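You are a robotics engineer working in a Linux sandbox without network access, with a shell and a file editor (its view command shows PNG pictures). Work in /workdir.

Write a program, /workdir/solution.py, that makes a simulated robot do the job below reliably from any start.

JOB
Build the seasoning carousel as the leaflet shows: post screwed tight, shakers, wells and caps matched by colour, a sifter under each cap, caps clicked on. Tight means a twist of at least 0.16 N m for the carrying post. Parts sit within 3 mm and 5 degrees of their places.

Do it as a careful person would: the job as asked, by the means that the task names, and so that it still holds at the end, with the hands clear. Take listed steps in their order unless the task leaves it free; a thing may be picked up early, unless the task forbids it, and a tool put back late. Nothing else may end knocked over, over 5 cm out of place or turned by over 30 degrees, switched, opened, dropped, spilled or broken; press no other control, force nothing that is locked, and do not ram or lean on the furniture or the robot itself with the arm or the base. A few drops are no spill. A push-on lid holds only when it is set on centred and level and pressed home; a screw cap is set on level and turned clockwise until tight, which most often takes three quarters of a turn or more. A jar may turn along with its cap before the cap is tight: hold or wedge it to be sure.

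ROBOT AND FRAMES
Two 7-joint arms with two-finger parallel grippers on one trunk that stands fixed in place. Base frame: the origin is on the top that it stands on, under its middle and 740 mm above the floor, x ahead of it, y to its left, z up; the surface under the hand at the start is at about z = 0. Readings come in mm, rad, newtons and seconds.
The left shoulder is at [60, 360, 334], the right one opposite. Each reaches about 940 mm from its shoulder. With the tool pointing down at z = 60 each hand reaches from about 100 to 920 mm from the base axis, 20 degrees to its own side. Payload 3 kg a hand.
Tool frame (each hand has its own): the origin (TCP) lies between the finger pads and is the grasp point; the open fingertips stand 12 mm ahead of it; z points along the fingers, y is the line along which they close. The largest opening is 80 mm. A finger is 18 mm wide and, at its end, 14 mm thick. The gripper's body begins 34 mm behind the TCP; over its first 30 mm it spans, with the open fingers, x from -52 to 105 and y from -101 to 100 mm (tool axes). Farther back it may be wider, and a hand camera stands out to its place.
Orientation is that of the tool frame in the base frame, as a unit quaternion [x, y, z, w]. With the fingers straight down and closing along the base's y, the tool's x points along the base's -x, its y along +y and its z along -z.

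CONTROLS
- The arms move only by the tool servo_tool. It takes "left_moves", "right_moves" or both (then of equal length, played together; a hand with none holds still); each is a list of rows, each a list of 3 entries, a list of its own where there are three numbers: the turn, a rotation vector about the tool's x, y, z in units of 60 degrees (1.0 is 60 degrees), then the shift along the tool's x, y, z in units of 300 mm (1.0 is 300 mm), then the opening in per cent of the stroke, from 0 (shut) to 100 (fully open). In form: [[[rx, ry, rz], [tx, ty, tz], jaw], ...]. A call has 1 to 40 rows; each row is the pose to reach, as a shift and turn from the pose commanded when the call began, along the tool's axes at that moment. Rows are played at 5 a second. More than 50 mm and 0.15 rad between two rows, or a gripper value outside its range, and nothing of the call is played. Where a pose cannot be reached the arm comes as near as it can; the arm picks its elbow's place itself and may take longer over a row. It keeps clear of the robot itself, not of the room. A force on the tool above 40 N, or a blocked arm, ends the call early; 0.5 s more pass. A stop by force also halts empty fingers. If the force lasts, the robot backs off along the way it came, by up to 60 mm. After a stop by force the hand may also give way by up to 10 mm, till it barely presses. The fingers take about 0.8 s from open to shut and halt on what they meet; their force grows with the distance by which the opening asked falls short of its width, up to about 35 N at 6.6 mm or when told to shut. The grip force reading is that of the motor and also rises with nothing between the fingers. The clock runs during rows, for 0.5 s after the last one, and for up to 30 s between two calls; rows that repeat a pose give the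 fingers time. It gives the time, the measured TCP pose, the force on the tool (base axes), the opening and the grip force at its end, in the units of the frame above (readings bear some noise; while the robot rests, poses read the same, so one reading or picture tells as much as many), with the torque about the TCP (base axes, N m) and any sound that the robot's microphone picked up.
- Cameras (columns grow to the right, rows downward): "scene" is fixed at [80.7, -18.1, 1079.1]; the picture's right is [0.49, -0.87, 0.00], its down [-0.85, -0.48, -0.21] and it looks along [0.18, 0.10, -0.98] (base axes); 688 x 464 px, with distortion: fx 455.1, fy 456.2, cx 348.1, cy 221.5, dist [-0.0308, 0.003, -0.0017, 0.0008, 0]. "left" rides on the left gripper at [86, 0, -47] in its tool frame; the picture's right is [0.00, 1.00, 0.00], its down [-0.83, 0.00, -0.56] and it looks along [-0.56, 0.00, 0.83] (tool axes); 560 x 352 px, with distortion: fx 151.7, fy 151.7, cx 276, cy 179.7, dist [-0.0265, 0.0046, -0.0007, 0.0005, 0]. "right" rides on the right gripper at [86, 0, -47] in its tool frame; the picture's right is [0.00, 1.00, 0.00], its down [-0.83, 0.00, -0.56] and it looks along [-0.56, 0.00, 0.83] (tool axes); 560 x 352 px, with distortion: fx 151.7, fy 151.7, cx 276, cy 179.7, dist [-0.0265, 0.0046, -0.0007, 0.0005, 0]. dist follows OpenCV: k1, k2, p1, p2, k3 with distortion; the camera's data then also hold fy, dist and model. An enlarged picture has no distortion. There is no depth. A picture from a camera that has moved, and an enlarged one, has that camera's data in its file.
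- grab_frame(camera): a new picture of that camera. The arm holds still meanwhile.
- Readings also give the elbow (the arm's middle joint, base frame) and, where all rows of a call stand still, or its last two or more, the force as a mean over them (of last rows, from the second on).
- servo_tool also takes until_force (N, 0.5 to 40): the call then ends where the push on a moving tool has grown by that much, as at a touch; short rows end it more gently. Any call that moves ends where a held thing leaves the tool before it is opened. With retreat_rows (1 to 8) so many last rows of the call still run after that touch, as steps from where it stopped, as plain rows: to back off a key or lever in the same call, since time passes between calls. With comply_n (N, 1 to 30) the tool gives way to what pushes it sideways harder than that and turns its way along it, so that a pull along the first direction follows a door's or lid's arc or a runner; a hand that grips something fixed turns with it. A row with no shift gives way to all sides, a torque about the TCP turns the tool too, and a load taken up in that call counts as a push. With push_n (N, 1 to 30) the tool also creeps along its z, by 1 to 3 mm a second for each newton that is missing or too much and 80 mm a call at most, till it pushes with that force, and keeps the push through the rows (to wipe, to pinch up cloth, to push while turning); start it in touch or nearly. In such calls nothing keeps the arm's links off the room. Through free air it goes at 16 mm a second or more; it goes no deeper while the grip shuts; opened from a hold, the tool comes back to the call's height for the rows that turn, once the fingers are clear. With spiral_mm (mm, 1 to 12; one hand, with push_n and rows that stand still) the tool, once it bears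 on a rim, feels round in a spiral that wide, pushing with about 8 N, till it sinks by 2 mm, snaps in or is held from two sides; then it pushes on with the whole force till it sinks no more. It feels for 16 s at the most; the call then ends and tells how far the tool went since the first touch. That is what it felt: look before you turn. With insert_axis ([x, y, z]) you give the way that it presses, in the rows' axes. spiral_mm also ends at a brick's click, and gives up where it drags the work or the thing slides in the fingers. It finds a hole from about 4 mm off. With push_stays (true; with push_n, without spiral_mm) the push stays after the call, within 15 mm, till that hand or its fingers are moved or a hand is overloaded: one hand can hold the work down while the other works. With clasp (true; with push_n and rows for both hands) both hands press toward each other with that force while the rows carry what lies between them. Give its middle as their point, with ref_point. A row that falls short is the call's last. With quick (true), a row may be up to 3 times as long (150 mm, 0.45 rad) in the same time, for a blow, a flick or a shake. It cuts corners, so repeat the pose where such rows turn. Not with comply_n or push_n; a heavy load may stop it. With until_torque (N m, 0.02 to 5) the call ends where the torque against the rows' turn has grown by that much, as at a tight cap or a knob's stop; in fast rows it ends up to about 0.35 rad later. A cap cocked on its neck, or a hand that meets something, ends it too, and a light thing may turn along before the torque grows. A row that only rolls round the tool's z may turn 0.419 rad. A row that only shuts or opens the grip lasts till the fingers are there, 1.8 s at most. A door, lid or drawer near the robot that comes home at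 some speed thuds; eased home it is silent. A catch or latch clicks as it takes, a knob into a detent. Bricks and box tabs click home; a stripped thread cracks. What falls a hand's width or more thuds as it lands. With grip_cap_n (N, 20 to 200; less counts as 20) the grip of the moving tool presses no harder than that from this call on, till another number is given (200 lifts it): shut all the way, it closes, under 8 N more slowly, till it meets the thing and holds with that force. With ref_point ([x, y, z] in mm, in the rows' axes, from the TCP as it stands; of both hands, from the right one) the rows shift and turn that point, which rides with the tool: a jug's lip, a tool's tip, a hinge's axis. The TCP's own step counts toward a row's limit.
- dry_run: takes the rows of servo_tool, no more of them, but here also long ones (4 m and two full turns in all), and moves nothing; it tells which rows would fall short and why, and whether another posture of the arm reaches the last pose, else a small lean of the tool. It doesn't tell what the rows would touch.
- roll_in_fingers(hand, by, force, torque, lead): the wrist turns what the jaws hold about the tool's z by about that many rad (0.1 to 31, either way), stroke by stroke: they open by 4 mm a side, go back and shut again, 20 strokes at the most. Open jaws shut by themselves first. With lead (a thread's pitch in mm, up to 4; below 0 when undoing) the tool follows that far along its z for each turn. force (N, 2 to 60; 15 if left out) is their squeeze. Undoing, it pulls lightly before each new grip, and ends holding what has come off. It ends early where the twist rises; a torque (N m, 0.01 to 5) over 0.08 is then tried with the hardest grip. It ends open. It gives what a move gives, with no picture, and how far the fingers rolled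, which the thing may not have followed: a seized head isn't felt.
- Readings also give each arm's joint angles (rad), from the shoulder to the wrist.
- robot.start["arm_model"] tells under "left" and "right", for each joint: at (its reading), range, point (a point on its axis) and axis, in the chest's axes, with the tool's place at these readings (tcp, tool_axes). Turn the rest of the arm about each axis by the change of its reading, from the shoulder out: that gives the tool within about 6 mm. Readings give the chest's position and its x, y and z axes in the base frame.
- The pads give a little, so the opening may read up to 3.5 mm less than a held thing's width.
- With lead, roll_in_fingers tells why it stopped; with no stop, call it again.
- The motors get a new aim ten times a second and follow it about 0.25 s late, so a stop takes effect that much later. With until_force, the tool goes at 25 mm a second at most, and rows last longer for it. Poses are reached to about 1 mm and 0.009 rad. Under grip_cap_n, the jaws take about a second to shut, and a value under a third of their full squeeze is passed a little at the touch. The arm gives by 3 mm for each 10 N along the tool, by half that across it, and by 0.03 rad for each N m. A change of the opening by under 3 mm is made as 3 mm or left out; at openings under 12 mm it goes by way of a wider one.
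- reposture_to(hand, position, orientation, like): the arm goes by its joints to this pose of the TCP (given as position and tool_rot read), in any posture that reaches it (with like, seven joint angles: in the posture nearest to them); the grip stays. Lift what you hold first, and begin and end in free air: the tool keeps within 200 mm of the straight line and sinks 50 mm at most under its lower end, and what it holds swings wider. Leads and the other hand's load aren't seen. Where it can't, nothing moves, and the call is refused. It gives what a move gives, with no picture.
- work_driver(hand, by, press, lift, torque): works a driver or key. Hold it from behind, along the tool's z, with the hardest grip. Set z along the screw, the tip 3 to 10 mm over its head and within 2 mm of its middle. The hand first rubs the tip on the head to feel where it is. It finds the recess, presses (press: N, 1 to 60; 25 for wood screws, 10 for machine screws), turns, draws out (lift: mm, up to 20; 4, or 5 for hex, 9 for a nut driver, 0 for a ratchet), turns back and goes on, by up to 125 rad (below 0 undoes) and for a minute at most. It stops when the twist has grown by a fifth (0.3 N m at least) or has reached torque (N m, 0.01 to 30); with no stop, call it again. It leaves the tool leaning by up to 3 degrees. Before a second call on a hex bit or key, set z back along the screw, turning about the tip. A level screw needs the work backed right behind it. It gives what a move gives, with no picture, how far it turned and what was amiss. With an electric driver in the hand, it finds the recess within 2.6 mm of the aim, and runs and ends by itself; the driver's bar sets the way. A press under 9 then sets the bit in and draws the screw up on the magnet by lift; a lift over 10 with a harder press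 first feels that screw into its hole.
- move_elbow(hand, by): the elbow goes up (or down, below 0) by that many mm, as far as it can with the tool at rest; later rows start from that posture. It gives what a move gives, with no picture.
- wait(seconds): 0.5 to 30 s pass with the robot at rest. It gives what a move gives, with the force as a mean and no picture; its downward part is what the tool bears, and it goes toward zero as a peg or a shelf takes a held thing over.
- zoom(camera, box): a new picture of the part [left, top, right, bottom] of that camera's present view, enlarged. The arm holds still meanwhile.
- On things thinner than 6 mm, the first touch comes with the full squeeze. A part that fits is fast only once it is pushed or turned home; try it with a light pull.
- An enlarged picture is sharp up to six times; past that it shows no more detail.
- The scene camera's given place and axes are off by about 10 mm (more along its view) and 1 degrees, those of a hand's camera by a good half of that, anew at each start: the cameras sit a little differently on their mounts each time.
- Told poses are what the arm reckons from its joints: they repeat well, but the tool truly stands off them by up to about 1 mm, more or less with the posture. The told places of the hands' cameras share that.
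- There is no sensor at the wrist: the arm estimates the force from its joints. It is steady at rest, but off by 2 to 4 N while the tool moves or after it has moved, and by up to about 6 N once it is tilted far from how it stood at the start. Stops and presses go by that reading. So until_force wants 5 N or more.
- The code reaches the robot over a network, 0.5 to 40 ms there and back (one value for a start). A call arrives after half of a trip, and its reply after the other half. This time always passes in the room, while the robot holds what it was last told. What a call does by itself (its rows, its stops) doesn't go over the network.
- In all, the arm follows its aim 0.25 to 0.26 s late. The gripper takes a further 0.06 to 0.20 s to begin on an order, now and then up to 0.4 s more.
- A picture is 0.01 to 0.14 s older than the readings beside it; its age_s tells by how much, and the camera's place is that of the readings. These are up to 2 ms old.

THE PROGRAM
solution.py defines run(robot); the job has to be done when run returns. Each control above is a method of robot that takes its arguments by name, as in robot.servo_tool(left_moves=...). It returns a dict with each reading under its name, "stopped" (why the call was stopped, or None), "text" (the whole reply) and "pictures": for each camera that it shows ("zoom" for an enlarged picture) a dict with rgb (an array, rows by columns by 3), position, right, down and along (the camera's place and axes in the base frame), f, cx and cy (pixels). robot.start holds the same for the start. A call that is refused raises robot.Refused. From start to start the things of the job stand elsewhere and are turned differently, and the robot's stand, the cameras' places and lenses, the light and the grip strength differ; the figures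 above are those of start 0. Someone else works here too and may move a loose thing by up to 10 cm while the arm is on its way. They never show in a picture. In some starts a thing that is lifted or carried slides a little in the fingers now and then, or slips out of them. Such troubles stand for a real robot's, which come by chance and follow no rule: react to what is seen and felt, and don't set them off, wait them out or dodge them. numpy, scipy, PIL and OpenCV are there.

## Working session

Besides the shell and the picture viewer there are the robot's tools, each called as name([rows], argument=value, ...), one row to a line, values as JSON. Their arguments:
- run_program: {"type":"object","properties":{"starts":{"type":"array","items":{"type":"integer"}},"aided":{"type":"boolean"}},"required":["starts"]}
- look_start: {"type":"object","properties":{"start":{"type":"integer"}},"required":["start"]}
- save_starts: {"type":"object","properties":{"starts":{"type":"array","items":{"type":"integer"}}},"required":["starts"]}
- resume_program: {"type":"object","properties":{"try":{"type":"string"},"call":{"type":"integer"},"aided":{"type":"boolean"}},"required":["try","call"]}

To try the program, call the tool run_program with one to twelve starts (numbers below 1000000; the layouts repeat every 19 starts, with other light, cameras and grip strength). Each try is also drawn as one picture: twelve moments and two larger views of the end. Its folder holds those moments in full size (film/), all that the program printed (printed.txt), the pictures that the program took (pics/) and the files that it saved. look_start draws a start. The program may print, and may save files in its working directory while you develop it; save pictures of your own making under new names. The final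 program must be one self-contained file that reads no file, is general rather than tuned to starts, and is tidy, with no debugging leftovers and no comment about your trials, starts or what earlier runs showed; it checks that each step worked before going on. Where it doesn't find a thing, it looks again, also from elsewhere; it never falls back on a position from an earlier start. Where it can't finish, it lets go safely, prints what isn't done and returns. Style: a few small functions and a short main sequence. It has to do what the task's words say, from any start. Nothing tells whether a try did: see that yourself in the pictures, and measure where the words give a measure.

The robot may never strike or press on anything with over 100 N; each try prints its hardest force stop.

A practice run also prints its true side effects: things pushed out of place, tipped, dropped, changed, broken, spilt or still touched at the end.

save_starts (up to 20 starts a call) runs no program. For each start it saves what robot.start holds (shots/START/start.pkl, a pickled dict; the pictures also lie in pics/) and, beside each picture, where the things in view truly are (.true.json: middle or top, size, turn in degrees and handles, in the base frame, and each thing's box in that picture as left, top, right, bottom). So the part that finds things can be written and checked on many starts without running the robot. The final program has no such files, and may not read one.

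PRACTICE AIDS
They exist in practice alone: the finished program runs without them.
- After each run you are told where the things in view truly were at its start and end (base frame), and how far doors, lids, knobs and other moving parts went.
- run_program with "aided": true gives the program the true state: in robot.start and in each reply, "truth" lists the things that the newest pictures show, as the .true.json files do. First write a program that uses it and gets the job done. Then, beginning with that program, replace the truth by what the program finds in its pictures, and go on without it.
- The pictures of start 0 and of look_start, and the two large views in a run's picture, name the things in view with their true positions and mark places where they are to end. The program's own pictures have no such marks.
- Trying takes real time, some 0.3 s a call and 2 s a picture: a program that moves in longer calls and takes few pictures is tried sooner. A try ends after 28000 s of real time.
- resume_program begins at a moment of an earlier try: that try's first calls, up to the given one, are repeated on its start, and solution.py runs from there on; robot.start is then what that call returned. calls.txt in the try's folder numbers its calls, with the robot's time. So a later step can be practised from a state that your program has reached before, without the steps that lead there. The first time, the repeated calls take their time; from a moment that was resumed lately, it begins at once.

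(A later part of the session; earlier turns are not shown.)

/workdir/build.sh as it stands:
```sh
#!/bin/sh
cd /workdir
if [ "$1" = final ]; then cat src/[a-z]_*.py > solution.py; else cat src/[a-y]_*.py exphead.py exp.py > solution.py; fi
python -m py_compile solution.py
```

```bash
cd /workdir && cat src/c_rig.py src/d_sight.py
```

```text
# ---------------------------------------------------------------- the robot

FULL_GAP = 80.0
PARKED = np.array([0.1, -1.0, 0.0, 2.2, 0.0, 1.9, 0.0])
NO_LOAD = np.zeros((0, 4))
Lens = namedtuple("Lens", "at axes focal centre size")


class Rig:
    """The robot with its last readings, its loads and its picture of the room."""

    def __init__(self, robot):
        self.robot, self.read, self.room = robot, dict(robot.start), Room()
        self.jaw = {hand: FULL_GAP for hand in HANDS}
        self.hold = {hand: None for hand in HANDS}
        self.mount = {hand: np.zeros(6) for hand in HANDS}
        self.lens = {hand: self.lens_of(hand, robot.start["pictures"][hand]) for hand in HANDS}
        self.random = np.random.default_rng(0)

    def call(self, control, **arguments):
        try:
            reply = getattr(self.robot, control)(**arguments)
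        except self.robot.Refused as refusal:
            raise Trouble(f"{control} was refused: {refusal}") from None
        self.read.update(reply)
        return reply

    def lens_of(self, hand, picture):
        axes = np.array([picture[name] for name in ("right", "down", "along")]) @ self.axes(hand)
        return Lens((picture["position"] - self.point(hand)) @ self.axes(hand), axes, picture["f"],
                    np.array([picture["cx"], picture["cy"]]), picture["rgb"].shape[1::-1])

    def joints(self, hand):
        return np.array(self.read[hand + "_joint angles"])

    def width(self, hand):
        return self.read[hand + "_width"]

    def point(self, hand):
        return np.array(self.read[hand + "_position"])

    def axes(self, hand):
        return Rotation.from_quat(self.read[hand + "_tool_rot"]).as_matrix()

    def yaw(self, hand):
        across = self.axes(hand)[:, 1]
        return np.degrees(np.arctan2(across[0], -across[1]))

    def load(self, hand):
        return self.hold[hand].balls() if self.hold[hand] else NO_LOAD

    def rows(self, hand, point, axes=None, step=25.0, rest=0):
        """Rows for a straight move of the tool."""
        now = self.axes(hand)
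        shift = now.T @ (point - self.point(hand))
        swing = np.zeros(3) if axes is None else Rotation.from_matrix(now.T @ axes).as_rotvec()
        count = int(np.clip(np.ceil(max(norm(shift) / step, norm(swing) / 0.1)), 1, 40 - rest))
        shares = [*np.arange(1, count + 1) / count, *[1.0] * rest]
        opening = 100 * self.jaw[hand] / FULL_GAP
        return [[(s * swing * 3 / np.pi).tolist(), (s * shift / 300).tolist(), opening] for s in shares]

    def glide(self, hand, point, axes=None, step=25.0, rest=0, **options):
        return self.call("servo_tool", **{hand + "_moves": self.rows(hand, point, axes, step, rest)}, **options)

    def set_jaw(self, hand, gap, **options):
        self.jaw[hand] = gap
        return self.glide(hand, self.point(hand), rest=2, **options)

    def gaps(self, hand, q, gap=None, load=None, skip=(), keep=22.0, other=None):
        """For postures q: the room left round the arm, and the gap to the parts and the table.

        keep is how far the arm is to stay from itself; other is the other arm's posture.
        """
        gap = self.width(hand) if gap is None else gap
        extra = np.concatenate([finger_balls(gap), self.load(hand) if load is None else load])
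        centres, radii, link = place_balls(hand, q, extra)
        other = self.joints(OTHER[hand]) if other is None else other
        others, other_radii, _ = place_balls(OTHER[hand], other[None], finger_balls(FULL_GAP))
        moving, body = link >= 3, np.arange(len(link)) < len(BALLS)
        arm = np.minimum.reduce([
            self_gap(centres, radii, link) - keep, 400 * (joint_room(q) - 0.03),
            ball_gap(centres[:, moving], radii[moving], others[0], other_radii) - 20,
            self.room.fixed_gap(centres[:, moving], radii[moving])])
        table = (centres[:, moving & body, 2] - radii[moving & body]).min(1) - self.room.clutter
        return arm, np.minimum(table, self.room.part_gap(centres[:, link >= 5], radii[link >= 5], skip))


# ---------------------------------------------------------------- travel

MOST_TILT = 20.0


def joint_distance(a, b):
    return norm((a - b) * [1, 1, 0.8, 0.8, 0.5, 0.5, 0.3])


def joint_line(a, b, step):
    return np.linspace(a, b, int(np.abs(b - a).max() / step) + 2)


def way_test(rig, hand, ends, tilt, load, other):
    """A test of postures on the way; it asks no more room than the two ends have."""
    def lowest(q):
        centres, radii, link = place_balls(hand, q, np.concatenate([finger_balls(FULL_GAP), load]))
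        return (centres[:, link == 9, 2] - radii[link == 9]).min(1)

    arm, parts = rig.gaps(hand, ends, load=load, other=other)
    need = min(arm.min() - 3, 2), min(parts.min() - 3, 18), min(lowest(ends).min() - 3, 30 + rig.room.clutter)
    upright = tool_pose(hand, ends[0])[1][2]

    def passes(q):
        arm, parts = rig.gaps(hand, q, load=load, other=other)
        level = tool_pose(hand, q)[1][:, 2] @ upright >= np.cos(np.radians(tilt))
        return (arm > need[0]) & (parts > need[1]) & (lowest(q) > need[2]) & level
    return passes


def via_postures(rig, hand, ends, count=160):
    """Postures above and between the two ends, with the tool leaning as at either."""
    points, axes = tool_pose(hand, ends)
    share = rig.random.uniform(-0.2, 1.2, (count, 1)).clip(0, 1)
    points = points[0] + share * (points[1] - points[0]) + rig.random.normal([40, 0, 90], [70, 70, 70], (count, 3))
    axes = turn(2, rig.random.normal(0, 1.2, count)) @ axes[(share[:, 0] > 0.5).astype(int)]
    q = postures(hand, points, axes, 24)[0]
    mixed = ends[0] + rig.random.uniform(0, 1, (count, 7)) * (ends[1] - ends[0]) + rig.random.normal(0, 0.25, (count, 7))
    return np.concatenate([q, mixed])


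def plan_way(rig, hand, start, goal, load, other=None):
    """Corner postures of a clear way by the joints, or None. A load is kept upright."""
    ends = np.array([start, goal])
    passes = way_test(rig, hand, ends, MOST_TILT if len(load) else 180.0, load, other)

    def clear(a, b):
        line = joint_line(a, b, 0.04)
        return passes(line[3::6]).all() and passes(line).all() if len(line) > 4 else passes(line).all()

    if clear(start, goal):
        return [start, goal]
    vias = via_postures(rig, hand, ends)
    vias = vias[np.argsort(joint_distance(start, vias) + joint_distance(vias, goal))]
    vias = np.concatenate([vias[:300], rig.random.permutation(vias[300:])[:300]])
    trees = [[start]], [[goal]]
    for via in vias[passes(vias)][:120]:
        joined = []
        for tree in trees:
            nearest = sorted(tree, key=lambda way: joint_distance(way[-1], via) + 0.5 * len(way))
            way = next((way for way in nearest[:2] if clear(way[-1], via)), None)
            if way:
                tree.append(way + [via])
                joined.append(way)
        if len(joined) == 2:
            return joined[0] + [via] + joined[1][::-1]
    return None


def drive(rig, hand, way):
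    """Plays a planned way in short joint moves; tells whether the robot took them all."""
    for a, b in zip(way, way[1:]):
        for q in joint_line(a, b, 0.9)[1:]:
            point, axes = tool_pose(hand, q)
            try:
                reply = rig.call("reposture_to", hand=hand, position=point.tolist(), like=q.tolist(),
                                 orientation=Rotation.from_matrix(axes).as_quat().tolist())
            except Trouble:
                return False
            if reply["stopped"]:
                raise Trouble(f"the {hand} arm stopped on its way: {reply['stopped']}")
    return True


def travel(rig, hand, goals):
    """Goes to the first of the postures that a clear way leads to."""
    for goal in goals:
        way = plan_way(rig, hand, rig.joints(hand), goal, rig.load(hand))
        if way and drive(rig, hand, way):
            return goal
    raise Trouble(f"no clear way for the {hand} arm")


def park(rig, hand):
    if np.abs(rig.joints(hand) - PARKED).max() > 0.25:
        travel(rig, hand, [PARKED] * 4)


def go_to_any(rig, hand, points, axes, spare=2.0):
    """Takes the empty hand to whichever of the poses is roomy and near."""
    park(rig, OTHER[hand])
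    q = postures(hand, points, axes)[0]
    q = q[np.argsort(joint_distance(rig.joints(hand), q))[:1500]]
    if len(q):
        arm, parts = rig.gaps(hand, q)
        cost = joint_distance(rig.joints(hand), q) - 0.04 * np.minimum(arm, 30) + 3 * (arm < spare)
        q = q[[k for k in np.argsort(cost) if arm[k] > 2 and parts[k] > 20]]
    travel(rig, hand, q[:40:8])


# ---------------------------------------------------------------- pictures

# Round things are told by their outlines. A rim is (radius, height, first, last): it shows where
# the line of sight rises between these angles (degrees) from its outward direction.
# A wall is (radius, bottom, top): its two flanks show.
Outline = namedtuple("Outline", "rims walls")
NEAR, FAR, ROUND = (0, 88), (92, 180), (0, 180)


class View:
    """A picture with the place of its camera, put right by the error of the camera's mount."""

    def __init__(self, picture, mount):
        self.picture = picture
        self.tones = np.log(picture["rgb"].astype(np.float32) + 12)
        self.slopes = {}
        self.place(mount)

    def place(self, mount):
        told = np.array([self.picture[name] for name in ("right", "down", "along")])
        self.eye = np.array(self.picture["position"]) + mount[:3] @ told
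        self.axes = Rotation.from_rotvec(mount[3:]).as_matrix() @ told

    def pixels(self, points):
        local = (points - self.eye) @ self.axes.T
        depth = np.maximum(local[..., 2:], 1.0)
        return local[..., :2] / depth * self.picture["f"] + [self.picture["cx"], self.picture["cy"]]

    def scale(self, point):
        """Pixels to the mm at a point."""
        return self.picture["f"] / ((point - self.eye) @ self.axes[2])

    def shows(self, points, margin=0.0):
        """Which points lie in the picture by a margin (mm), and above the fingers."""
        local = (points - self.eye) @ self.axes.T
        pixels, edge = self.pixels(points), margin * self.scale(points)[..., None]
        inside = (pixels > edge) & (pixels < self.tones.shape[1::-1] - edge)
        return inside.all(-1) & (local[..., 1] + margin < 0.42 * local[..., 2])

    def sample(self, image, pixels):
        """Values of an image at pixels; not a number outside it."""
        rows = pixels.reshape(-1, pixels.shape[-2], 2).astype(np.float32)
        values = [cv2.remap(image, rows[k:k + 30000], None, cv2.INTER_LINEAR, borderValue=[np.nan] * 4)
                  for k in range(0, len(rows), 30000)]
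        return np.concatenate(values).reshape(pixels.shape[:-1] + image.shape[2:])

    def contrast(self, pixels, normals, blur):
        """The size of a step in colour across and along an edge."""
        if blur not in self.slopes:
            smooth = cv2.GaussianBlur(self.tones, (0, 0), blur)
            x, y = (cv2.Sobel(smooth, -1, *d) * (np.hypot(blur, 1) * 2.5 / 8) for d in ((1, 0), (0, 1)))
            x, y = (2.5 * g - 1.9 * g.mean(2, keepdims=True) for g in (x, y))
            self.slopes[blur] = np.dstack([(x * x).sum(2), (x * y).sum(2), (y * y).sum(2)])
        xx, xy, yy = np.moveaxis(self.sample(self.slopes[blur], pixels), -1, 0)
        across = xx * normals[..., 0] ** 2 + 2 * xy * normals[..., 0] * normals[..., 1] + yy * normals[..., 1] ** 2
        return across, xx + yy - across


def outline_points(outline, base, axis, eye, spacing):
    """Points and directions of an outline for bases (n by 3), and which of them the eye can see."""
    to_eye = eye - base
    rise = to_eye @ axis
    toward = to_eye - rise[:, None] * axis
    away = np.maximum(norm(toward), 1e-6)
    toward = (toward / away[:, None])[:, None]
    beside = np.cross(axis, toward)
    points, directions, shown = [], [], []
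    for radius, height, first, last in outline.rims:
        angle = np.linspace(0, 2 * np.pi, int(np.clip(2 * np.pi * radius / spacing, 16, 120)), endpoint=False)[:, None]
        points.append(base[:, None] + height * axis + radius * (np.cos(angle) * toward + np.sin(angle) * beside))
        directions.append(np.cos(angle) * beside - np.sin(angle) * toward)
        sight = np.degrees(np.arctan2(rise[:, None] - height, away[:, None] * np.cos(angle.T) - radius))
        shown.append((sight >= first) & (sight <= last))
    for radius, bottom, top in outline.walls:
        count = int((top - bottom) / spacing / 1.5) + 1
        height = np.tile(np.linspace(bottom, top, count + 2)[1:-1], 2)[:, None]
        share = np.minimum(radius / away, 1)[:, None, None]
        side = np.repeat([-1, 1], count)[:, None] * np.sqrt(1 - share ** 2)
        points.append(base[:, None] + height * axis + radius * (share * toward + side * beside))
        directions.append(np.broadcast_to(axis, points[-1].shape))
        shown.append(np.broadcast_to(share[:, 0] < 0.7, points[-1].shape[:2]))
    return np.concatenate(points, 1), np.concatenate(directions, 1), np.concatenate(shown, 1)


def edge_lines(view, points, directions):
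    """Pixels and normals in the picture of edges through points."""
    pixels = view.pixels(points)
    along = view.pixels(points + 0.1 * directions) - pixels
    return pixels, along[..., ::-1] * [1, -1] / (norm(along)[..., None] + 1e-9)


def edge_match(view, points, directions, slack):
    """From -1 to 1, how well the picture has such edges; slack (mm) is how far off they may lie."""
    blur = np.clip(round(2 * slack * view.scale(points.reshape(-1, 3).mean(0))) / 2, 1, 12)
    across, along = view.contrast(*edge_lines(view, points, directions), blur)
    return np.nan_to_num((across - 2 * along) / (across + 2 * along + 0.06 ** 2))


def outline_score(view, outline, bases, axis=UP, slack=1.0):
    """The share of the outline that lies on edges, for each base."""
    points, directions, shown = outline_points(outline, bases, axis, view.eye, 3.0 + slack)
    return (edge_match(view, points, directions, slack) * shown).sum(1) / np.maximum(shown.sum(1), 1)


def outline_pixels(view, outline, base, axis=UP):
    points, directions, shown = outline_points(outline, base[None], axis, view.eye, 2.0)
    return *edge_lines(view, points[0], directions[0]), shown[0]


def edge_pixels(view, pixels, normals, reach):
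    """For each outline pixel the edge near it, and how much to trust that edge."""
    offsets = np.linspace(-reach, reach, 41)
    across, along = view.contrast(pixels[:, None] + offsets[:, None] * normals[:, None], normals[:, None], 1.2)
    strength = np.sqrt(np.nan_to_num(across - along).clip(0))
    peak = (strength == ndimage.maximum_filter1d(strength, 5, axis=1)) & (np.abs(offsets) < reach)
    merit = peak * strength / (strength + 0.25) * np.exp(-(offsets / reach) ** 2)
    best = merit.argmax(1)
    found = strength[np.arange(len(best)), best] * (merit.max(1) > 0)
    weight = (strength - 0.7 * found[:, None]).clip(0) * (np.abs(offsets - offsets[best, None]) < 2) + 1e-9
    shift = (weight * offsets).sum(1) / weight.sum(1)
    return pixels + shift[:, None] * normals, found ** 2 / (found ** 2 + 0.08 ** 2)


def fit_outlines(scene, start, spread, reaches=(2.0, 1.0, 0.7)):
    """Moves parameters till the outlines of scene(parameters) lie on edges; spread is how well each is known.

    scene gives a list of (view, outline, base, axis). Returns the parameters and the share that lies on edges.
    """
    def traced(values):
        return [outline_pixels(*thing) for thing in scene(values)]

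    def misses(values):
        return np.concatenate([((pixels - edge) * normals).sum(1) / scale
                               for (pixels, _, _), (edge, _, normals, scale) in zip(traced(values), targets)])

    values, spread = np.array(start, float), np.asarray(spread, float)
    for reach in reaches:
        targets = []
        for (view, _, base, _), (pixels, normals, shown) in zip(scene(values), traced(values)):
            edge, trust = edge_pixels(view, pixels, normals, max(reach * view.scale(base), 2.0))
            targets.append((edge, np.where(shown, trust, np.nan), normals, view.scale(base)))
        trust = np.concatenate([target[1] for target in targets])
        miss = misses(values)
        slope = np.stack([(misses(values + 0.01 * step) - miss) / 0.01 for step in np.diag(spread)], 1)
        change = np.zeros(len(values))
        for _ in range(8):
            weight = np.nan_to_num(trust) / (1 + ((miss + slope @ change) / (0.35 * reach)) ** 2) ** 2
            change = -np.linalg.solve(slope.T * weight @ slope + 0.5 * np.eye(len(values)),
                                      slope.T * weight @ miss + 0.5 * (values - start) / spread)
        values = values + change * spread
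    return values, np.nanmean(trust * (np.abs(miss + slope @ change) < 0.5 * reach))


def photograph(rig, hand, points):
    """An enlarged picture that takes in the points."""
    lens = rig.lens[hand]
    local = ((points - rig.point(hand)) @ rig.axes(hand) - lens.at) @ lens.axes.T
    pixels = np.clip(local[:, :2] / np.maximum(local[:, 2:], 1) * lens.focal + lens.centre, 0, lens.size)
    box = [*np.floor(pixels.min(0)), *np.ceil(pixels.max(0))]
    rig.call("wait", seconds=0.5)
    return View(rig.call("zoom", camera=hand, box=[int(side) for side in box])["pictures"]["zoom"], rig.mount[hand])


def drum(base, radius, height):
    """Points on the rims of an upright drum."""
    ring = base + radius * heading(np.arange(12) * np.pi / 6)
    return np.concatenate([ring, ring + height * UP])
```

```bash
cd /workdir && cat src/e_parts.py src/f_survey.py
```

```text
# ---------------------------------------------------------------- the parts

@dataclass(eq=False)
class Kind:
    name: str
    count: int
    solids: list              # (radius, bottom, top)
    outline: Outline
    least_score: float = 0.5  # of its outline, seen from afar
    paint: tuple = None       # (radius, height) of a ring that has its colour
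    width: float = None       # where the fingers take it
    tips: float = None        # the fingertips' height on it
    lift: float = None        # how far it goes straight up and down
    under: "Kind" = None      # what it is mounted on
    rise: float = None        # its base over the base of that
    depth: float = None       # how far it is guided on the way into its seat

    def __post_init__(self):
        self.radius, _, self.height = np.max(self.solids, 0)


FOOT = Kind("foot", 1, [(70, 0, 16), (8, 0, 68)], Outline(
    [(70, 0, *NEAR), (70, 12, 0, 135), (67, 16, *ROUND), (8, 54.5, 0, 135), (3.6, 67.5, *FAR)], [(8, 18, 54)]))
BEARING = Kind("bearing", 1, [(26, 0, 9)], Outline(
    [(26, 9, *ROUND), (8.7, 8, *ROUND), (26, 3, 0, 70), (26, 6, 0, 70)], []),
    width=52, tips=1.5, lift=62, under=FOOT, rise=16, depth=40)
TURNTABLE = Kind("turntable", 1, [(98, 0, 20), (17, 0, 30)], Outline(
    [(98, 8, *FAR), (98, 0, *NEAR), (17, 30, *ROUND), (8.5, 30, *ROUND)], []), 0.35,
    width=34, tips=11, lift=53, under=FOOT, rise=25, depth=31)
WELL = Kind("well", 5, [(27.5, 0, 20)], Outline(
    [(27.5, 8, *NEAR), (27.5, 19.6, *FAR), (24, 19.3, *NEAR), (24, 8, 100, 180)], []), paint=(26, 20))
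POST = Kind("post", 1, [(12, 0, 82), (16, 82, 108)], Outline(
    [(13, 108, *ROUND), (16, 104.5, 0, 130), (16, 87, *NEAR), (12, 14, 0, 80)],
    [(16, 88, 104), (7, 18, 66), (12, 1, 13)]), 0.28,
    width=32, tips=86, lift=30, under=TURNTABLE, rise=31, depth=12)
SHAKER = Kind("shaker", 5, [(23, 0, 56), (20.5, 56, 68)], Outline(
    [(23.2, 17.3, 0, 82), (23.2, 45.3, 0, 82), (21.5, 51.3, *FAR), (17, 55.6, *ROUND), (23, 55.6, *ROUND)],
    [(23.2, 18, 45)]), 0.36, paint=(23.2, 31),
    width=46, tips=35, lift=41, under=WELL, rise=8, depth=12)
SIFTER = Kind("sifter", 5, [(20.5, 0, 15)], Outline([(20.5, 14.3, *FAR), (20.5, 8, *NEAR)], []),
              width=41, tips=8, lift=20, under=SHAKER, rise=60, depth=8)
CAP = Kind("cap", 5, [(25, 0, 23)], Outline([(24.6, 22.3, *FAR), (24.6, 0, *NEAR)], [(24.7, 1, 22)]), paint=(16, 23),
           width=50, tips=7, lift=31, under=SIFTER, rise=-5, depth=20)
LOOSE_KINDS = (BEARING, TURNTABLE, POST, SHAKER, SIFTER, CAP)
WELL_CIRCLE = 67.0

# Colours as (log red/green, log yellow/blue).
COLOURS = {"blue": (-0.2, -0.5), "yellow": (0.15, 0.95), "red": (0.8, 0.45), "black": (0.02, 0.05), "green": (-0.33, 0.22)}


@dataclass(eq=False)
class Part:
    """base is the middle of its underside; what is mounted over a well has that well's colour."""
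    kind: Kind
    base: np.ndarray
    colour: str = ""
    mounted: bool = False

    def __str__(self):
        return f"{self.colour} {self.kind.name}".strip()

    def solids(self):
        x, y, z = self.base
        return [(x, y, radius, z + bottom, z + top) for radius, bottom, top in self.kind.solids]


@dataclass
class Hold:
    """A part in the fingers: its base at x and z of the tool, its axis tilted about the tool's y (degrees)."""
    part: Part
    x: float
    z: float
    lean: float

    def base(self):
        return np.array([self.x, 0, self.z])

    def axis(self):
        return tool_axes(0, self.lean)[2]

    def balls(self):
        rings = []
        for radius, bottom, top in self.part.kind.solids:
            ring = (radius - 9) * heading(np.linspace(0, 2 * np.pi, int(radius / 2.5) + 1)[1:])
            heights = np.linspace(bottom + 4, top - 4, int((top - bottom) / 24) + 1) if top > 24 else [top / 2]
            rings += [ring + height * UP for height in heights]
        centres = np.concatenate(rings) @ tool_axes(0, self.lean) + self.base()
        return np.c_[centres, np.full(len(centres), 10.0)]


def paint_of(views, kind, base):
    """The colour of a part's paint ring, as far as the views show it."""
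    radius, height = kind.paint
    outward = heading(np.arange(24) * np.pi / 12)
    points, tones = base + radius * outward + height * UP, []
    for view in views:
        facing = ((view.eye - points) * outward).sum(1) > 0.15 * norm(view.eye - points)
        shown = view.shows(points) & (facing | (kind is not SHAKER))
        tones.append(view.sample(view.tones, view.pixels(points)[None])[0, shown])
    tones = np.concatenate(tones)
    red, green, blue = np.median(tones[np.isfinite(tones[:, 0])], 0) if np.isfinite(tones).any() else np.zeros(3)
    return np.array([red - green, (red + green) / 2 - blue])


def deal_colours(paints, names=tuple(COLOURS)):
    """Gives each paint another of the colours, so that they fit best."""
    misfit = norm(np.reshape(paints, (-1, 1, 2)) - np.reshape([COLOURS[name] for name in names], (-1, 2))) ** 2
    return [names[k] for k in linear_sum_assignment(misfit)[1]]


# ---------------------------------------------------------------- looking round

def joint_score(views, outline, bases, slack):
    """An outline's score over those of the views that show each base."""
    total, count = np.zeros(len(bases)), np.full(len(bases), 0.3)
    for view in views:
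        shown = view.shows(bases + max(rim[1] for rim in outline.rims) * UP, 20) & view.shows(bases, 20)
        if shown.any():
            total[shown] += outline_score(view, outline, bases[shown], slack=slack)
            count[shown] += 1
    return total / count


def likely_places(views, outline, room, count):
    """The best (score, base) of an outline on the table."""
    xs, ys = np.arange(50, 640, 5), np.arange(room.right, room.left, 5)
    bases = grid(xs, ys, [0])
    score = joint_score(views, outline, bases, 2.5)
    peaks = np.flatnonzero(score == ndimage.maximum_filter(score.reshape(len(xs), -1), 5).ravel())
    places = []
    for peak in peaks[np.argsort(-score[peaks])][:count]:
        near = around(bases[peak], 4, 1)
        fine = joint_score(views, outline, near, 1.0)
        places.append((fine.max(), near[fine.argmax()]))
    return sorted(places, key=lambda place: -place[0])


def line_scores(views, starts, ends, slack):
    """How well straight edges between pairs of points are seen."""
    points = starts[:, None] + np.linspace(0, 1, 30)[:, None] * (ends - starts)[:, None]
    total, count = np.zeros(len(starts)), np.full(len(starts), 5.0)
    for view in views:
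        shown = view.shows(points)
        total += (edge_match(view, points, (ends - starts)[:, None] / 100, slack) * shown).sum(1)
        count += shown.sum(1)
    return total / count


def table_edge(view, side):
    """The y of the first long straight edge to a side (1 or -1) of the arms, or of the last table in view."""
    y, slant = grid(side * np.arange(380, 900, 4), np.arange(-8, 9, 4)).T
    starts, ends = np.c_[np.full(len(y), 170), y - slant, 0 * y], np.c_[np.full(len(y), 480), y + slant, 0 * y]
    score = line_scores([view], starts, ends, 3.0)
    found = (score > 0.6) | ~view.shows((starts + ends) / 2, 10) | (np.abs(y) == np.abs(y).max())
    return y[found.argmax()]


def find_leaflet(views, room):
    """Finds the leaflet that leans at the back of the table by its lower edge and its sides."""
    x, y, yaw = grid(np.arange(400, 640, 4), np.arange(room.right + 200, room.left - 200, 30), np.arange(-0.15, 0.16, 0.015)).T
    middle, half = np.c_[x, y, 0 * x], LEAFLET_WIDTH / 2 * heading(yaw + QUARTER)
    best = np.argsort(-line_scores(views, middle - half, middle + half, 3.0))[:12]
    shift = np.arange(-60, 61, 3)[:, None, None] * heading(yaw[best] + QUARTER)
    middle, half = (middle[best] + shift).reshape(-1, 3), np.tile(half[best], (len(shift), 1))
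    rise = 70 * (np.cos(LEAFLET_SLOPE) * np.cross(half, UP) / norm(half)[:, None] + np.sin(LEAFLET_SLOPE) * UP)
    score = (2 * line_scores(views, middle - half, middle + half, 3.0)
             + sum(line_scores(views, corner, corner + rise, 3.0) for corner in (middle - half, middle + half))) / 4
    k = score.argmax()
    if score[k] > 0.35:
        room.leaflet = middle[k, 0] - abs(half[k, 0]) - 5, middle[k, 1] - half[k, 1] - 25, middle[k, 1] + half[k, 1] + 25


def look_from(rig, hand, point, distance, leans, yaws=np.arange(0, 360, 15)):
    """Takes the empty hand to where its camera has a point before it."""
    lens = rig.lens[hand]
    axes = np.array([tool_axes(yaw, lean) for yaw in yaws for lean in leans])
    sight = np.array([0, -0.2, 0.98]) @ lens.axes
    go_to_any(rig, hand, point - axes @ (lens.at + distance * sight), axes)


def overview(rig, y, x, reach=100):
    """A picture of the table's whole depth, from high above."""
    hand = "left" if y > 0 else "right"
    look_from(rig, hand, np.array([x, y, 0]), 430, [22], [180, 172, 188])
    return photograph(rig, hand, np.array([(x - 280, y - reach, 0), (x + 300, y + reach, 0)]))


def find_foot(view, near, reach):
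    """The foot's place as one picture shows it, its height taken from its size."""
    bases = around(near, reach, 2)
    base = bases[outline_score(view, FOOT.outline, bases, slack=2).argmax()]
    sight = (view.eye - base) / norm(view.eye - base)
    bases = np.concatenate([around(base + nearer * sight, 3, 1) for nearer in np.arange(-24, 25, 2)])
    base = bases[outline_score(view, FOOT.outline, bases, slack=0.6).argmax()]
    return fit_outlines(lambda place: [(view, FOOT.outline, place, UP)], base, [5, 5, 8], (1.5, 1.0, 0.7))


def fit_mount(views, bases, high):
    """The error of a camera's mount and the foot's place that make the views agree, and how well they do.

    The arm errs a little differently in the high views than in the low ones.
    """
    def scene(values):
        for view in views:
            view.place(values[:6])
        return [(view, FOOT.outline, np.append(values[6:8] + up * values[8:], 0), UP) for view, up in zip(views, high)]

    def misses(values):
        gaps = [view.eye + seen @ view.axes - base for (view, _, base, _), seen in zip(scene(values), sights)]
        return np.concatenate([*gaps, (values - start) / spread / 4])

    start, spread = np.r_[np.zeros(6), bases[0][:2], 0, 0], np.array([6, 6, 8, 0.01, 0.01, 0.01, 20, 20, 0.7, 0.7])
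    sights = [view.axes @ (base - view.eye) for view, base in zip(views, bases)]
    rough = least_squares(misses, start, x_scale=spread, loss="soft_l1").x
    values, share = fit_outlines(scene, rough, spread, (1.5, 1.0, 0.7, 0.7))
    return values[:6], np.append(values[6:8], 0), share


def calibrate(rig, hand, foot):
    """Finds the error of a camera's mount: the wrist rolls the camera round the foot at two heights."""
    views, bases, high = [], [], []
    axes = tool_axes(np.arange(0, 360, 30), 0)
    for up, offset in enumerate([(0, 0, 150), (50, 0, 290)]):
        go_to_any(rig, hand, np.tile(foot.base + offset, (len(axes), 1)), axes, spare=20)
        for roll in np.linspace(JOINT_LOW[6] + 0.5, JOINT_HIGH[6] - 0.5, 4)[::-1 if up else 1]:
            try:
                travel(rig, hand, [np.append(rig.joints(hand)[:6], roll)])
            except Trouble:
                continue
            view = photograph(rig, hand, drum(foot.base, 100, 30))
            base, share = find_foot(view, foot.base, 36)
            if share > 0.3:
                views, bases, high = views + [view], bases + [base], high + [up]
    if len(views) < 6:
        raise Trouble(f"the {hand} camera has too few views of the foot")
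    rig.mount[hand], foot.base, share = fit_mount(views, bases, high)
    if share < 0.35:
        raise Trouble(f"the {hand} camera's views of the foot do not agree")


def find_room(rig):
    """Finds the table's edges, the leaflet and the foot."""
    room, views = rig.room, []
    for y in np.array([150, -150]) + rig.random.uniform(-30, 30):
        views.append(overview(rig, y, 330, 900))
    room.left, room.right = table_edge(views[0], 1), table_edge(views[1], -1)
    find_leaflet(views, room)
    score, base = likely_places(views, FOOT.outline, room, 3)[0]
    if score < 0.4:
        raise Trouble("the foot was not found")
    room.parts = [Part(FOOT, base, mounted=True)]


def pick_out(views, room, wanted):
    """Loose parts that the views show, up to so many of each kind; the surest are taken first."""
    places = [(score + (kind is TURNTABLE), kind, base) for kind, count in wanted.items() if count
              for score, base in likely_places(views, kind.outline, room, count + 14) if score > kind.least_score]
    found = []
    for _, kind, base in sorted(places, key=lambda place: -place[0]):
        taken = [(part.base, part.kind.radius) for part in room.mounted() + found] + ROBOT_FEET
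        if (sum(part.kind is kind for part in found) < wanted[kind]
                and all(norm((base - other)[:2]) > radius + min(kind.radius - 8, 40) for other, radius in taken)):
            found.append(Part(kind, base))
    for kind in (SHAKER, CAP):
        coloured = [part for part in found if part.kind is kind]
        names = [name for name in COLOURS if not room.find(kind, name, mounted=True)]
        for part, name in zip(coloured, deal_colours([paint_of(views, kind, part.base) for part in coloured], names)):
            part.colour = name
    return found


def survey(rig):
    """Looks over the table for all parts that are not mounted yet, again from elsewhere while any is missing."""
    room, views = rig.room, []
    wanted = {kind: kind.count - sum(part.kind is kind for part in room.mounted()) for kind in LOOSE_KINDS}
    for x, count in (330, 4), (420, 5), (250, 3):
        for y in np.linspace(room.left - 220, room.right + 220, count) + rig.random.uniform(-25, 25):
            try:
                views.append(overview(rig, y, x))
            except Trouble:
                continue
        found = pick_out(views, room, wanted)
        if len(found) == sum(wanted.values()):
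            break
    find_leaflet(views, room)
    room.parts, room.clutter = room.mounted() + found, 0.0
```

```bash
cd /workdir && cat src/g_close.py src/h_plan.py
```

```text
# ---------------------------------------------------------------- looking closely

def locate(view, part, reach=12.0, rise=0.5):
    """Puts a part's base where the picture shows it, near where it was thought to be."""
    outline = part.kind.outline
    bases = around(part.base, reach, 1.5)
    bases = around(bases[outline_score(view, outline, bases, slack=1.2).argmax()], 2, 0.5)
    base = bases[outline_score(view, outline, bases, slack=0.4).argmax()]
    base, share = fit_outlines(lambda place: [(view, outline, place, UP)], base, [3, 3, rise], (1.2, 0.8, 0.6))
    if share < 0.5 * part.kind.least_score:
        raise Lost(f"the {part} is not where it was")
    part.base = np.append(base[:2], part.base[2])
    return base, share


def look_at(rig, hand, part):
    view = photograph(rig, hand, drum(part.base, part.kind.radius + 20, part.kind.height))
    return locate(view, part)


def look_at_hold(rig, hand):
    """Measures how the part lies in the fingers."""
    hold, point, axes = rig.hold[hand], rig.point(hand), rig.axes(hand)
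    outline = hold.part.kind.outline
    middle = -hold.base() @ hold.axis()

    def placed(values):
        axis = tool_axes(0, values[2])[2]
        return view, outline, point + axes @ ([values[0], 0, values[1]] - middle * axis), axes @ axis

    def best_near(values, shifts, tilts, slack):
        tried = [(score, (x, z, lean)) for lean in values[2] + tilts for pivots in [values[:2] + grid(shifts, shifts)]
                 for axis in [axes @ tool_axes(0, lean)[2]]
                 for score, (x, z) in zip(outline_score(view, outline, point + pivots @ axes.T[::2] - middle * axis, axis, slack), pivots)]
        return np.array(max(tried)[1])

    view = photograph(rig, hand, point + (hold.balls()[:, None, :3] + 20 * np.r_[np.eye(3), -np.eye(3)]).reshape(-1, 3) @ axes.T)
    values = np.append((hold.base() + middle * hold.axis())[::2], hold.lean)
    values = best_near(values, np.arange(-12, 12.1, 1.5), np.arange(-12, 12.1, 3), 1.0)
    values = best_near(values, np.arange(-2, 2.1, 0.5), np.arange(-2, 2.1, 1), 0.4)
    values, share = fit_outlines(lambda values: [placed(values)], values, [3, 3, 3], (1.0, 0.6, 0.5))
    x, _, z = [values[0], 0, values[1]] - middle * tool_axes(0, values[2])[2]
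    return Hold(hold.part, x, z, values[2]), share


def find_wells(rig, hand):
    """Finds the five wells of the mounted turntable and their colours."""
    table = rig.room.find(TURNTABLE, mounted=True)[0]
    look_from(rig, hand, table.base, 280, [22, 10, 34])
    view = photograph(rig, hand, drum(table.base, 115, 20))
    locate(view, table)
    rings = table.base + WELL_CIRCLE * heading(np.radians(np.arange(360)))
    score = outline_score(view, WELL.outline, rings).reshape(5, 72).mean(0)
    if score.max() < 0.4:
        raise Trouble("the wells were not found")
    bases = rings[score.argmax()::72]
    colours = deal_colours([paint_of([view], WELL, base) for base in bases])
    rig.room.parts += [Part(WELL, base, colour, True) for base, colour in zip(bases, colours)]


def find_spin(view, room):
    """Finds how far the turntable has turned, and turns what is known of its load along."""
    centre = room.find(TURNTABLE, mounted=True)[0].base
    spins = np.radians(np.arange(0, 360, 1.5))
    score = np.zeros(len(spins))
    for well in room.find(WELL, mounted=True):
        top = [part for part in room.mounted() if part.colour == well.colour][-1]
        score += outline_score(view, top.kind.outline, centre + turn(2, spins) @ (top.base - centre))
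    choices = np.arange(score.reshape(5, -1).sum(0).argmax(), len(spins), len(spins) // 5)

    def misfit(k):
        return sum(norm(paint_of([view], WELL, centre + turn(2, spins[k]) @ (well.base - centre)) - COLOURS[well.colour]) ** 2
                   for well in room.find(WELL, mounted=True))

    spin = spins[min(choices, key=misfit)]
    for part in room.mounted():
        if part.colour:
            part.base = centre + turn(2, spin) @ (part.base - centre)
    return wrap(spin)


def look_at_seat(rig, hand, under):
    """Measures the place of the mounted part that the next one goes on."""
    if not under.colour:
        return look_at(rig, hand, under)
    view = photograph(rig, hand, drum(rig.room.find(TURNTABLE, mounted=True)[0].base, 100, 85))
    find_spin(view, rig.room)
    return locate(view, under, 4.5)


# ---------------------------------------------------------------- planning a move

BACK_OFF = 75.0
SPARE_GAP = 10.0
BEARING_DROP = 7.0
LEAN_COST = {0: 0.0, -15: 0.2, 15: 0.2, 30: 0.3, 45: 0.7, 60: 1.4}
Move = namedtuple("Move", "cost hand lean pick place")


def planned_hold(part, lean):
    height = part.kind.tips + 12 * np.cos(np.radians(lean)) + 9 * abs(np.sin(np.radians(lean)))
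    x, _, z = -height * tool_axes(0, lean)[2]
    return Hold(part, x, z, lean)


def stops(hold, base, axes):
    """The tool's points with the part at a base: there, straight over it, and backed off for a look."""
    grip = base - axes @ hold.base()
    over = grip + hold.part.kind.lift * UP
    return grip, over, over - BACK_OFF * axes[..., 2]


def glide_gaps(rig, hand, hold, q, load=NO_LOAD):
    """The least gaps along runs of postures (n by steps by 7), with the fingers open round the part."""
    gaps = rig.gaps(hand, q.reshape(-1, 7), hold.part.kind.width + SPARE_GAP, load, (hold.part,), 14.0, PARKED)
    return np.reshape(gaps, (2, *q.shape[:2])).min(2)


def reaches(rig, hand, hold, base, most=250):
    """Postures at the look stop from which the hand can glide in to the base, and what each costs."""
    axes = tool_axes(np.arange(0, 360, 7.5), hold.lean)
    grip, over, back = stops(hold, base, axes)
    q, index = postures(hand, grip, axes, 24)
    if len(q):
        arm, parts = glide_gaps(rig, hand, hold, q[:, None])
        good = rig.random.permutation(np.flatnonzero((arm > 1) & (parts > 2)))[:most]
        q, index = q[good], index[good]
    if not len(q):
        return q, np.zeros(0)
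    rise = follow(hand, q, over[index], axes[index], 2)
    away = follow(hand, rise[:, -1], back[index], axes[index], 3)
    arm, parts = glide_gaps(rig, hand, hold, np.concatenate([q[:, None], rise, away], 1))
    loaded = glide_gaps(rig, hand, hold, away, hold.balls())[1]
    end_arm, end_parts = rig.gaps(hand, away[:, -1], FULL_GAP, hold.balls(), (hold.part,), other=PARKED)
    good = (arm > 1) & (parts > 2) & (loaded > 4) & (end_arm > 1) & (end_parts > 8)
    good &= norm(tool_pose(hand, away[:, -1])[0] - back[index]) < 2
    cost = 0.06 * (25 - np.minimum(arm, end_arm)).clip(0) + 0.2 * (12 - parts).clip(0)
    return away[good, -1], cost[good]


def pair_up(rig, hand, hold, picks, places):
    """The cheapest pick and place between which there is a way for the part; None if there is none."""
    (pick_q, pick_cost), (place_q, place_cost) = picks, places
    cost = (pick_cost + 0.1 * joint_distance(rig.joints(hand), pick_q))[:, None] + place_cost
    cost += 0.5 * joint_distance(pick_q[:, None], place_q)
    for _ in range(3 if cost.size else 0):
        i, j = np.unravel_index(cost.argmin(), cost.shape)
        if plan_way(rig, hand, pick_q[i], place_q[j], hold.balls(), PARKED):
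            return Move(cost[i, j] + LEAN_COST[hold.lean], hand, hold.lean, pick_q[i], place_q[j])
        cost[np.ix_(joint_distance(pick_q[i], pick_q) < 1, joint_distance(place_q[j], place_q) < 1)] += 10
    return None


def plan_move(rig, part, goal):
    """A hand, a lean and postures that take a part to a goal in one go; None if there are none."""
    def guess(hand, lean):
        away = [norm((base - ARM_FOOT * MIRROR[hand])[:2]) for base in (part.base, goal)]
        return LEAN_COST[lean] + sum(max(abs(d - 480) - 200, 0) for d in away) / 150

    best = None
    leans = [0] if part.kind in (TURNTABLE, POST) else LEAN_COST
    for hand, lean in sorted(itertools.product(HANDS, leans), key=lambda choice: guess(*choice)):
        if best and best.cost < guess(hand, lean) + 1.2:
            break
        hold = planned_hold(part, lean)
        picks = reaches(rig, hand, hold, part.base)
        move = len(picks[0]) and pair_up(rig, hand, hold, picks, reaches(rig, hand, hold, goal))
        if move and (not best or move.cost < best.cost):
            best = move
    return best


def free_spots(room, part, near):
    """Bare places on the table for a part, the roomy and near ones first."""
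    spots = grid(np.arange(200, 480, 20), np.arange(room.right + 100, room.left - 100, 20), [0])
    balls, radii = spots[:, None] + 12 * UP, np.array([part.kind.radius])
    foot = room.find(FOOT, mounted=True)[0]
    gap = np.minimum.reduce([room.part_gap(balls, radii, (part,)), room.fixed_gap(balls, radii) - 30,
                             norm(spots - foot.base) - TURNTABLE.radius - part.kind.radius - 15])
    from_arms = np.min([norm(spots - place) for place, _ in ROBOT_FEET[1:]], 0)
    cost = norm(spots - near) / 200 + (60 - gap).clip(0) / 15 + (300 - from_arms).clip(0) / 40
    chosen = []
    for k in np.argsort(cost):
        if gap[k] > 12 and all(norm(spots[k] - other) > 70 for other in chosen):
            chosen.append(spots[k])
    return chosen[:6]
```

```bash
cd /workdir && cat src/i_hands.py exphead.py exp.py
```

```text
# ---------------------------------------------------------------- handling

TOUCH = 7.0


def move_freely(rig, hand, point, axes=None, step=20.0, **options):
    """A glide that is to meet nothing."""
    reply = rig.glide(hand, point, axes, step, **options)
    if reply["stopped"]:
        raise Trouble(f"the {hand} hand was stopped: {reply['stopped']}")
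    if norm(rig.point(hand) - point) > 4:
        raise Trouble(f"the {hand} hand fell short")


def way_in(rig, hand, hold, base):
    """The tool's axes and stops for a base, if the hand can glide there from where it is."""
    axes = tool_axes(rig.yaw(hand), hold.lean)
    grip, over, back = stops(hold, base, axes)
    above = follow(hand, rig.joints(hand)[None], over, axes, 4)
    q = np.concatenate([above, follow(hand, above[:, -1], grip, axes, 3)], 1)
    arm, parts = glide_gaps(rig, hand, hold, q)
    if arm[0] < -4 or parts[0] < 0:
        raise Trouble(f"no clear way in for the {hold.part}")
    return axes, grip, over, back


def check_held(rig, hand):
    part = rig.hold[hand].part
    if not -5 < rig.width(hand) - part.kind.width < 2.5:
        raise Lost(f"the {part} is not held")


def pick(rig, part, move):
    hand, hold = move.hand, planned_hold(part, move.lean)
    park(rig, OTHER[hand])
    travel(rig, hand, [move.pick] * 2)
    look_at(rig, hand, part)
    axes, _, over, _ = way_in(rig, hand, hold, part.base)
    rig.jaw[hand] = part.kind.width + SPARE_GAP
    move_freely(rig, hand, over, axes)
    look_at(rig, hand, part)
    axes, grip, over, back = way_in(rig, hand, hold, part.base)
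    move_freely(rig, hand, over, axes)
    move_freely(rig, hand, grip, axes, 5.0, until_force=TOUCH + 2)
    rig.set_jaw(hand, 0)
    rig.hold[hand] = hold
    rig.room.parts.remove(part)
    check_held(rig, hand)
    move_freely(rig, hand, over, axes, 10.0)
    move_freely(rig, hand, back, axes)
    check_held(rig, hand)


def lower(rig, hand, base):
    """Takes the held part down to a base till it touches; tells how far it has stayed above."""
    rig.hold[hand] = hold = look_at_hold(rig, hand)[0]
    axes, grip, over, _ = way_in(rig, hand, hold, base)
    move_freely(rig, hand, over, axes)
    move_freely(rig, hand, grip + (hold.part.kind.depth + 5) * UP, axes, 5.0, until_force=TOUCH)
    move_freely(rig, hand, grip + (hold.part.kind.depth + 3) * UP, axes)
    rig.glide(hand, grip - 4 * UP * (hold.part.kind is not BEARING or base[2] == 0), axes, 2.0, until_force=TOUCH)
    check_held(rig, hand)
    return rig.point(hand)[2] - grip[2]


def let_go(rig, hand):
    """Opens the fingers and backs away; the part is taken to stay where it was held."""
    hold, axes = rig.hold[hand], rig.axes(hand)
    hold.part.base = rig.point(hand) + axes @ hold.base()
    _, over, back = stops(hold, hold.part.base, axes)
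    rig.set_jaw(hand, hold.part.kind.width + SPARE_GAP)
    rig.hold[hand] = None
    rig.room.parts.append(hold.part)
    move_freely(rig, hand, over, axes, 8.0)
    rig.jaw[hand] = FULL_GAP
    move_freely(rig, hand, back, axes)


def feel_in(rig, hand, force):
    """Feels for the seat in a small spiral and pushes the part in."""
    down = (-rig.axes(hand)[2]).tolist()
    return rig.glide(hand, rig.point(hand), rest=2, push_n=force, spiral_mm=3, insert_axis=down)


def screw_tight(rig, hand):
    for _ in range(4):
        reply = rig.call("roll_in_fingers", hand=hand, by=31, force=20, torque=0.3, lead=1.25)
        if "twist" in reply["text"]:
            break


def click_on(rig, hand):
    rig.glide(hand, rig.point(hand) - 14 * UP, None, 1.5, until_force=30)


def seat_of(room, kind, colour):
    under = room.find(kind.under, colour, mounted=True)[0]
    return under, under.base + (kind.rise + BEARING_DROP * (kind is BEARING)) * UP


def mount(rig, part, colour, move):
    """Picks a part up and puts it in its seat."""
    hand, kind = move.hand, part.kind
    pick(rig, part, move)
    travel(rig, hand, [move.place] * 2)
    under = seat_of(rig.room, kind, colour)[0]
    if kind is not TURNTABLE:
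        look_at_seat(rig, hand, under)
    short = lower(rig, hand, seat_of(rig.room, kind, colour)[1])
    if short > kind.depth - 4 and kind is not POST:
        feel_in(rig, hand, 8)
    if kind is POST:
        screw_tight(rig, hand)
    if kind is CAP:
        click_on(rig, hand)
    let_go(rig, hand)
    part.base, part.colour, part.mounted = under.base + kind.rise * UP, colour, True
    look_at(rig, hand, part)
    if kind is TURNTABLE:
        find_wells(rig, hand)


def shift(rig, part, spot, move):
    """Sets a part down at a spot on the table."""
    pick(rig, part, move)
    travel(rig, move.hand, [move.place] * 2)
    lower(rig, move.hand, spot)
    let_go(rig, move.hand)
    part.base = spot
    look_at(rig, move.hand, part)


def set_aside(rig, part, near):
    for spot in free_spots(rig.room, part, near):
        move = plan_move(rig, part, spot)
        if move:
            return shift(rig, part, spot, move)
    raise Trouble(f"the {part} is out of reach")


def fit_part(rig, kind, colour):
    room = rig.room
    seat = seat_of(room, kind, colour)[1]
    if kind is TURNTABLE:
        for part in [part for part in room.parts if not part.mounted and part.kind is not TURNTABLE]:
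            if norm((part.base - seat)[:2]) < kind.radius + part.kind.radius + 12:
                set_aside(rig, part, part.base)
    part = min(room.find(kind, colour), key=lambda part: norm(part.base - seat))
    move = plan_move(rig, part, seat)
    if not move:
        set_aside(rig, part, (part.base + seat) / 2 * [1, 1, 0])
        move = plan_move(rig, part, seat)
    mount(rig, part, colour, move)


STEPS = [(BEARING, ""), (TURNTABLE, ""), (POST, "")] + list(itertools.product((SHAKER, SIFTER, CAP), COLOURS))


import pickle, time, traceback, os
np.set_printoptions(precision=2, suppress=True, linewidth=200)
LOG = open('log.txt', 'w'); STATE = dict(calls=0, n=0, t=0.0); os.makedirs('ov', exist_ok=True)
def note(*a):
    print('%4d %5.0f' % (STATE['calls'], STATE['t']), *a, file=LOG, flush=True)
def extra(r):
    return ' | '.join(l for l in r['text'].split('\n') if l and not l.startswith(('left_', 'right_', 'time_s', 'chest')))
def overlay(view, things, tag):
    im = (255 * (view.picture['rgb'][..., ::-1] / 255.) ** 0.6).astype(np.uint8)
    for t in things:
        p, n, s = outline_pixels(view, *t)
        for u in p[s][::2]:
            if np.abs(u).max() < 3000: cv2.circle(im, (int(u[0] * 16), int(u[1] * 16)), 8, (255, 0, 255), -1, cv2.LINE_AA, 4)
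    STATE['n'] += 1; name = '%03d_%s' % (STATE['n'], tag.replace(' ', '_'))
    cv2.putText(im, name, (4, 14), 0, .5, (0, 255, 255)); cv2.imwrite('ov/%s.jpg' % name, im)
    pickle.dump((view.picture, view.eye, view.axes, things), open('ov/%s.pkl' % name, 'wb'))
    return STATE['n']
_call = Rig.call
def call(self, control, **a):
    STATE['calls'] += 1
    try: r = _call(self, control, **a)
    except Trouble as e:
        note('REFUSED', e); raise
    STATE['t'] = r.get('time_s', STATE['t'])
    opts = {k: v for k, v in a.items() if not k.endswith('_moves') and k != 'hand'}
    h = a.get('hand') or ('left' if 'left_moves' in a else 'right')
    if control in ('roll_in_fingers',) or r['stopped'] or (control == 'servo_tool' and (extra(r) or 'push_n' in opts or 'until_torque' in opts)) or (control == 'reposture_to' and 'sound' in r['text']):
        note('   ', control, h, opts if control != 'reposture_to' else '', self.point(h), 'F', np.array(r[h + '_ft_force']), 'T', np.array(r[h + '_ft_torque']), 'w', self.width(h), extra(r)[:400])
    return r
Rig.call = call
def spy(name, after):
    f = globals()[name]
    def g(*a, **k):
        t = time.time()
        try: r = f(*a, **k)
        except Trouble as e:
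            note('!!', name, e); raise
        after(r, time.time() - t, *a, **k); return r
    globals()[name] = g
_locate = locate
def locate(view, part, *a, **k):
    was = part.base.copy()
    try: r = _locate(view, part, *a, **k)
    except Trouble as e:
        note('!! locate', part, was, e, '#%d' % overlay(view, [(part.kind.outline, was, UP)], 'LOST ' + str(part))); raise
    note('  locate', part, r[0], 'moved', r[0] - was, 'q %.2f' % r[1], '#%d' % overlay(view, [(part.kind.outline, r[0], UP)], str(part))); return r
_photo = photograph
def photograph(*a):
    STATE['view'] = _photo(*a); return STATE['view']
def _hold(r, t, rig, hand, *a):
    h, h0 = r[0], rig.hold[hand]
    n = overlay(STATE['view'], [(h.part.kind.outline, rig.point(hand) + rig.axes(hand) @ h.base(), rig.axes(hand) @ h.axis())], 'hold ' + str(h.part))
    note('  hold', h.part, 'dx,dz,dlean', np.array([h.x - h0.x, h.z - h0.z, h.lean - h0.lean]), 'w', rig.width(hand), 'q %.2f' % r[1], '#%d' % n)
spy('look_at_hold', _hold)
spy('plan_move', lambda r, t, rig, part, goal: note('PLAN', part, part.base, '->', goal, r and (r.hand, r.lean, round(r.cost, 1)), '%.1fs' % t))
spy('lower', lambda r, t, rig, hand, *a: note('  lower short %.1f' % r, rig.point(hand)))
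spy('find_spin', lambda r, t, *a: note('  spin %.1f' % np.degrees(r)))
spy('calibrate', lambda r, t, rig, hand, foot: note('CAL', hand, rig.mount[hand][:3], np.degrees(rig.mount[hand][3:]), foot.base))
spy('survey', lambda r, t, rig, *a: note('SURVEY', rig.room.right, rig.room.left, np.array(rig.room.leaflet), [(str(p), *p.base[:2].round().astype(int).tolist()) for p in rig.room.parts if not p.mounted], '%.0fs' % t))
def keep_state(rig, name):
    parts = [(p.kind.name, p.base, p.colour, p.mounted) for p in rig.room.parts]
    pickle.dump(dict(parts=parts, room=(rig.room.right, rig.room.left, rig.room.leaflet), mount=rig.mount, calls=STATE['calls']), open(name + '.pkl', 'wb'))
def run(robot):
    rig = Rig(robot)
    try:
        find_room(rig)
        for hand in ('right', 'left'): calibrate(rig, hand, rig.room.parts[0])
        survey(rig)
        for k, (kind, colour) in enumerate(STEPS[:3]):
            keep_state(rig, 'state%02d' % k); note('STEP', k, kind.name, colour)
            fit_part(rig, kind, colour)
        keep_state(rig, 'state%02d' % (k + 1))
    except Exception:
        note(traceback.format_exc()); print('failed')
```

```bash
cd /workdir && python - <<'E'
s=open('exphead.py').read()
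s=s.replace("pickle.dump((view.picture, view.eye, view.axes, things), open(","pickle.dump((dict(view.picture), view.eye, view.axes, [(tuple(t[0]),) + tuple(t[1:]) for t in things]), open(")
s=s.replace("os.makedirs('ov', exist_ok=True)","")
s=s.replace("'ov/%s.jpg'","'ov_%s.jpg'").replace("'ov/%s.pkl'","'ov_%s.pkl'")
open('exphead.py','w').write(s)
E
ls runs/014_start1 runs/014_start1/ov 2>/dev/null | head -30; ./build.sh
```

```text
runs/014_start1:
calls.txt
film
film.png
log.txt
ov
pics
printed.txt
solution.py
state00.pkl

runs/014_start1/ov:
001_bearing.jpg
001_bearing.pkl
```

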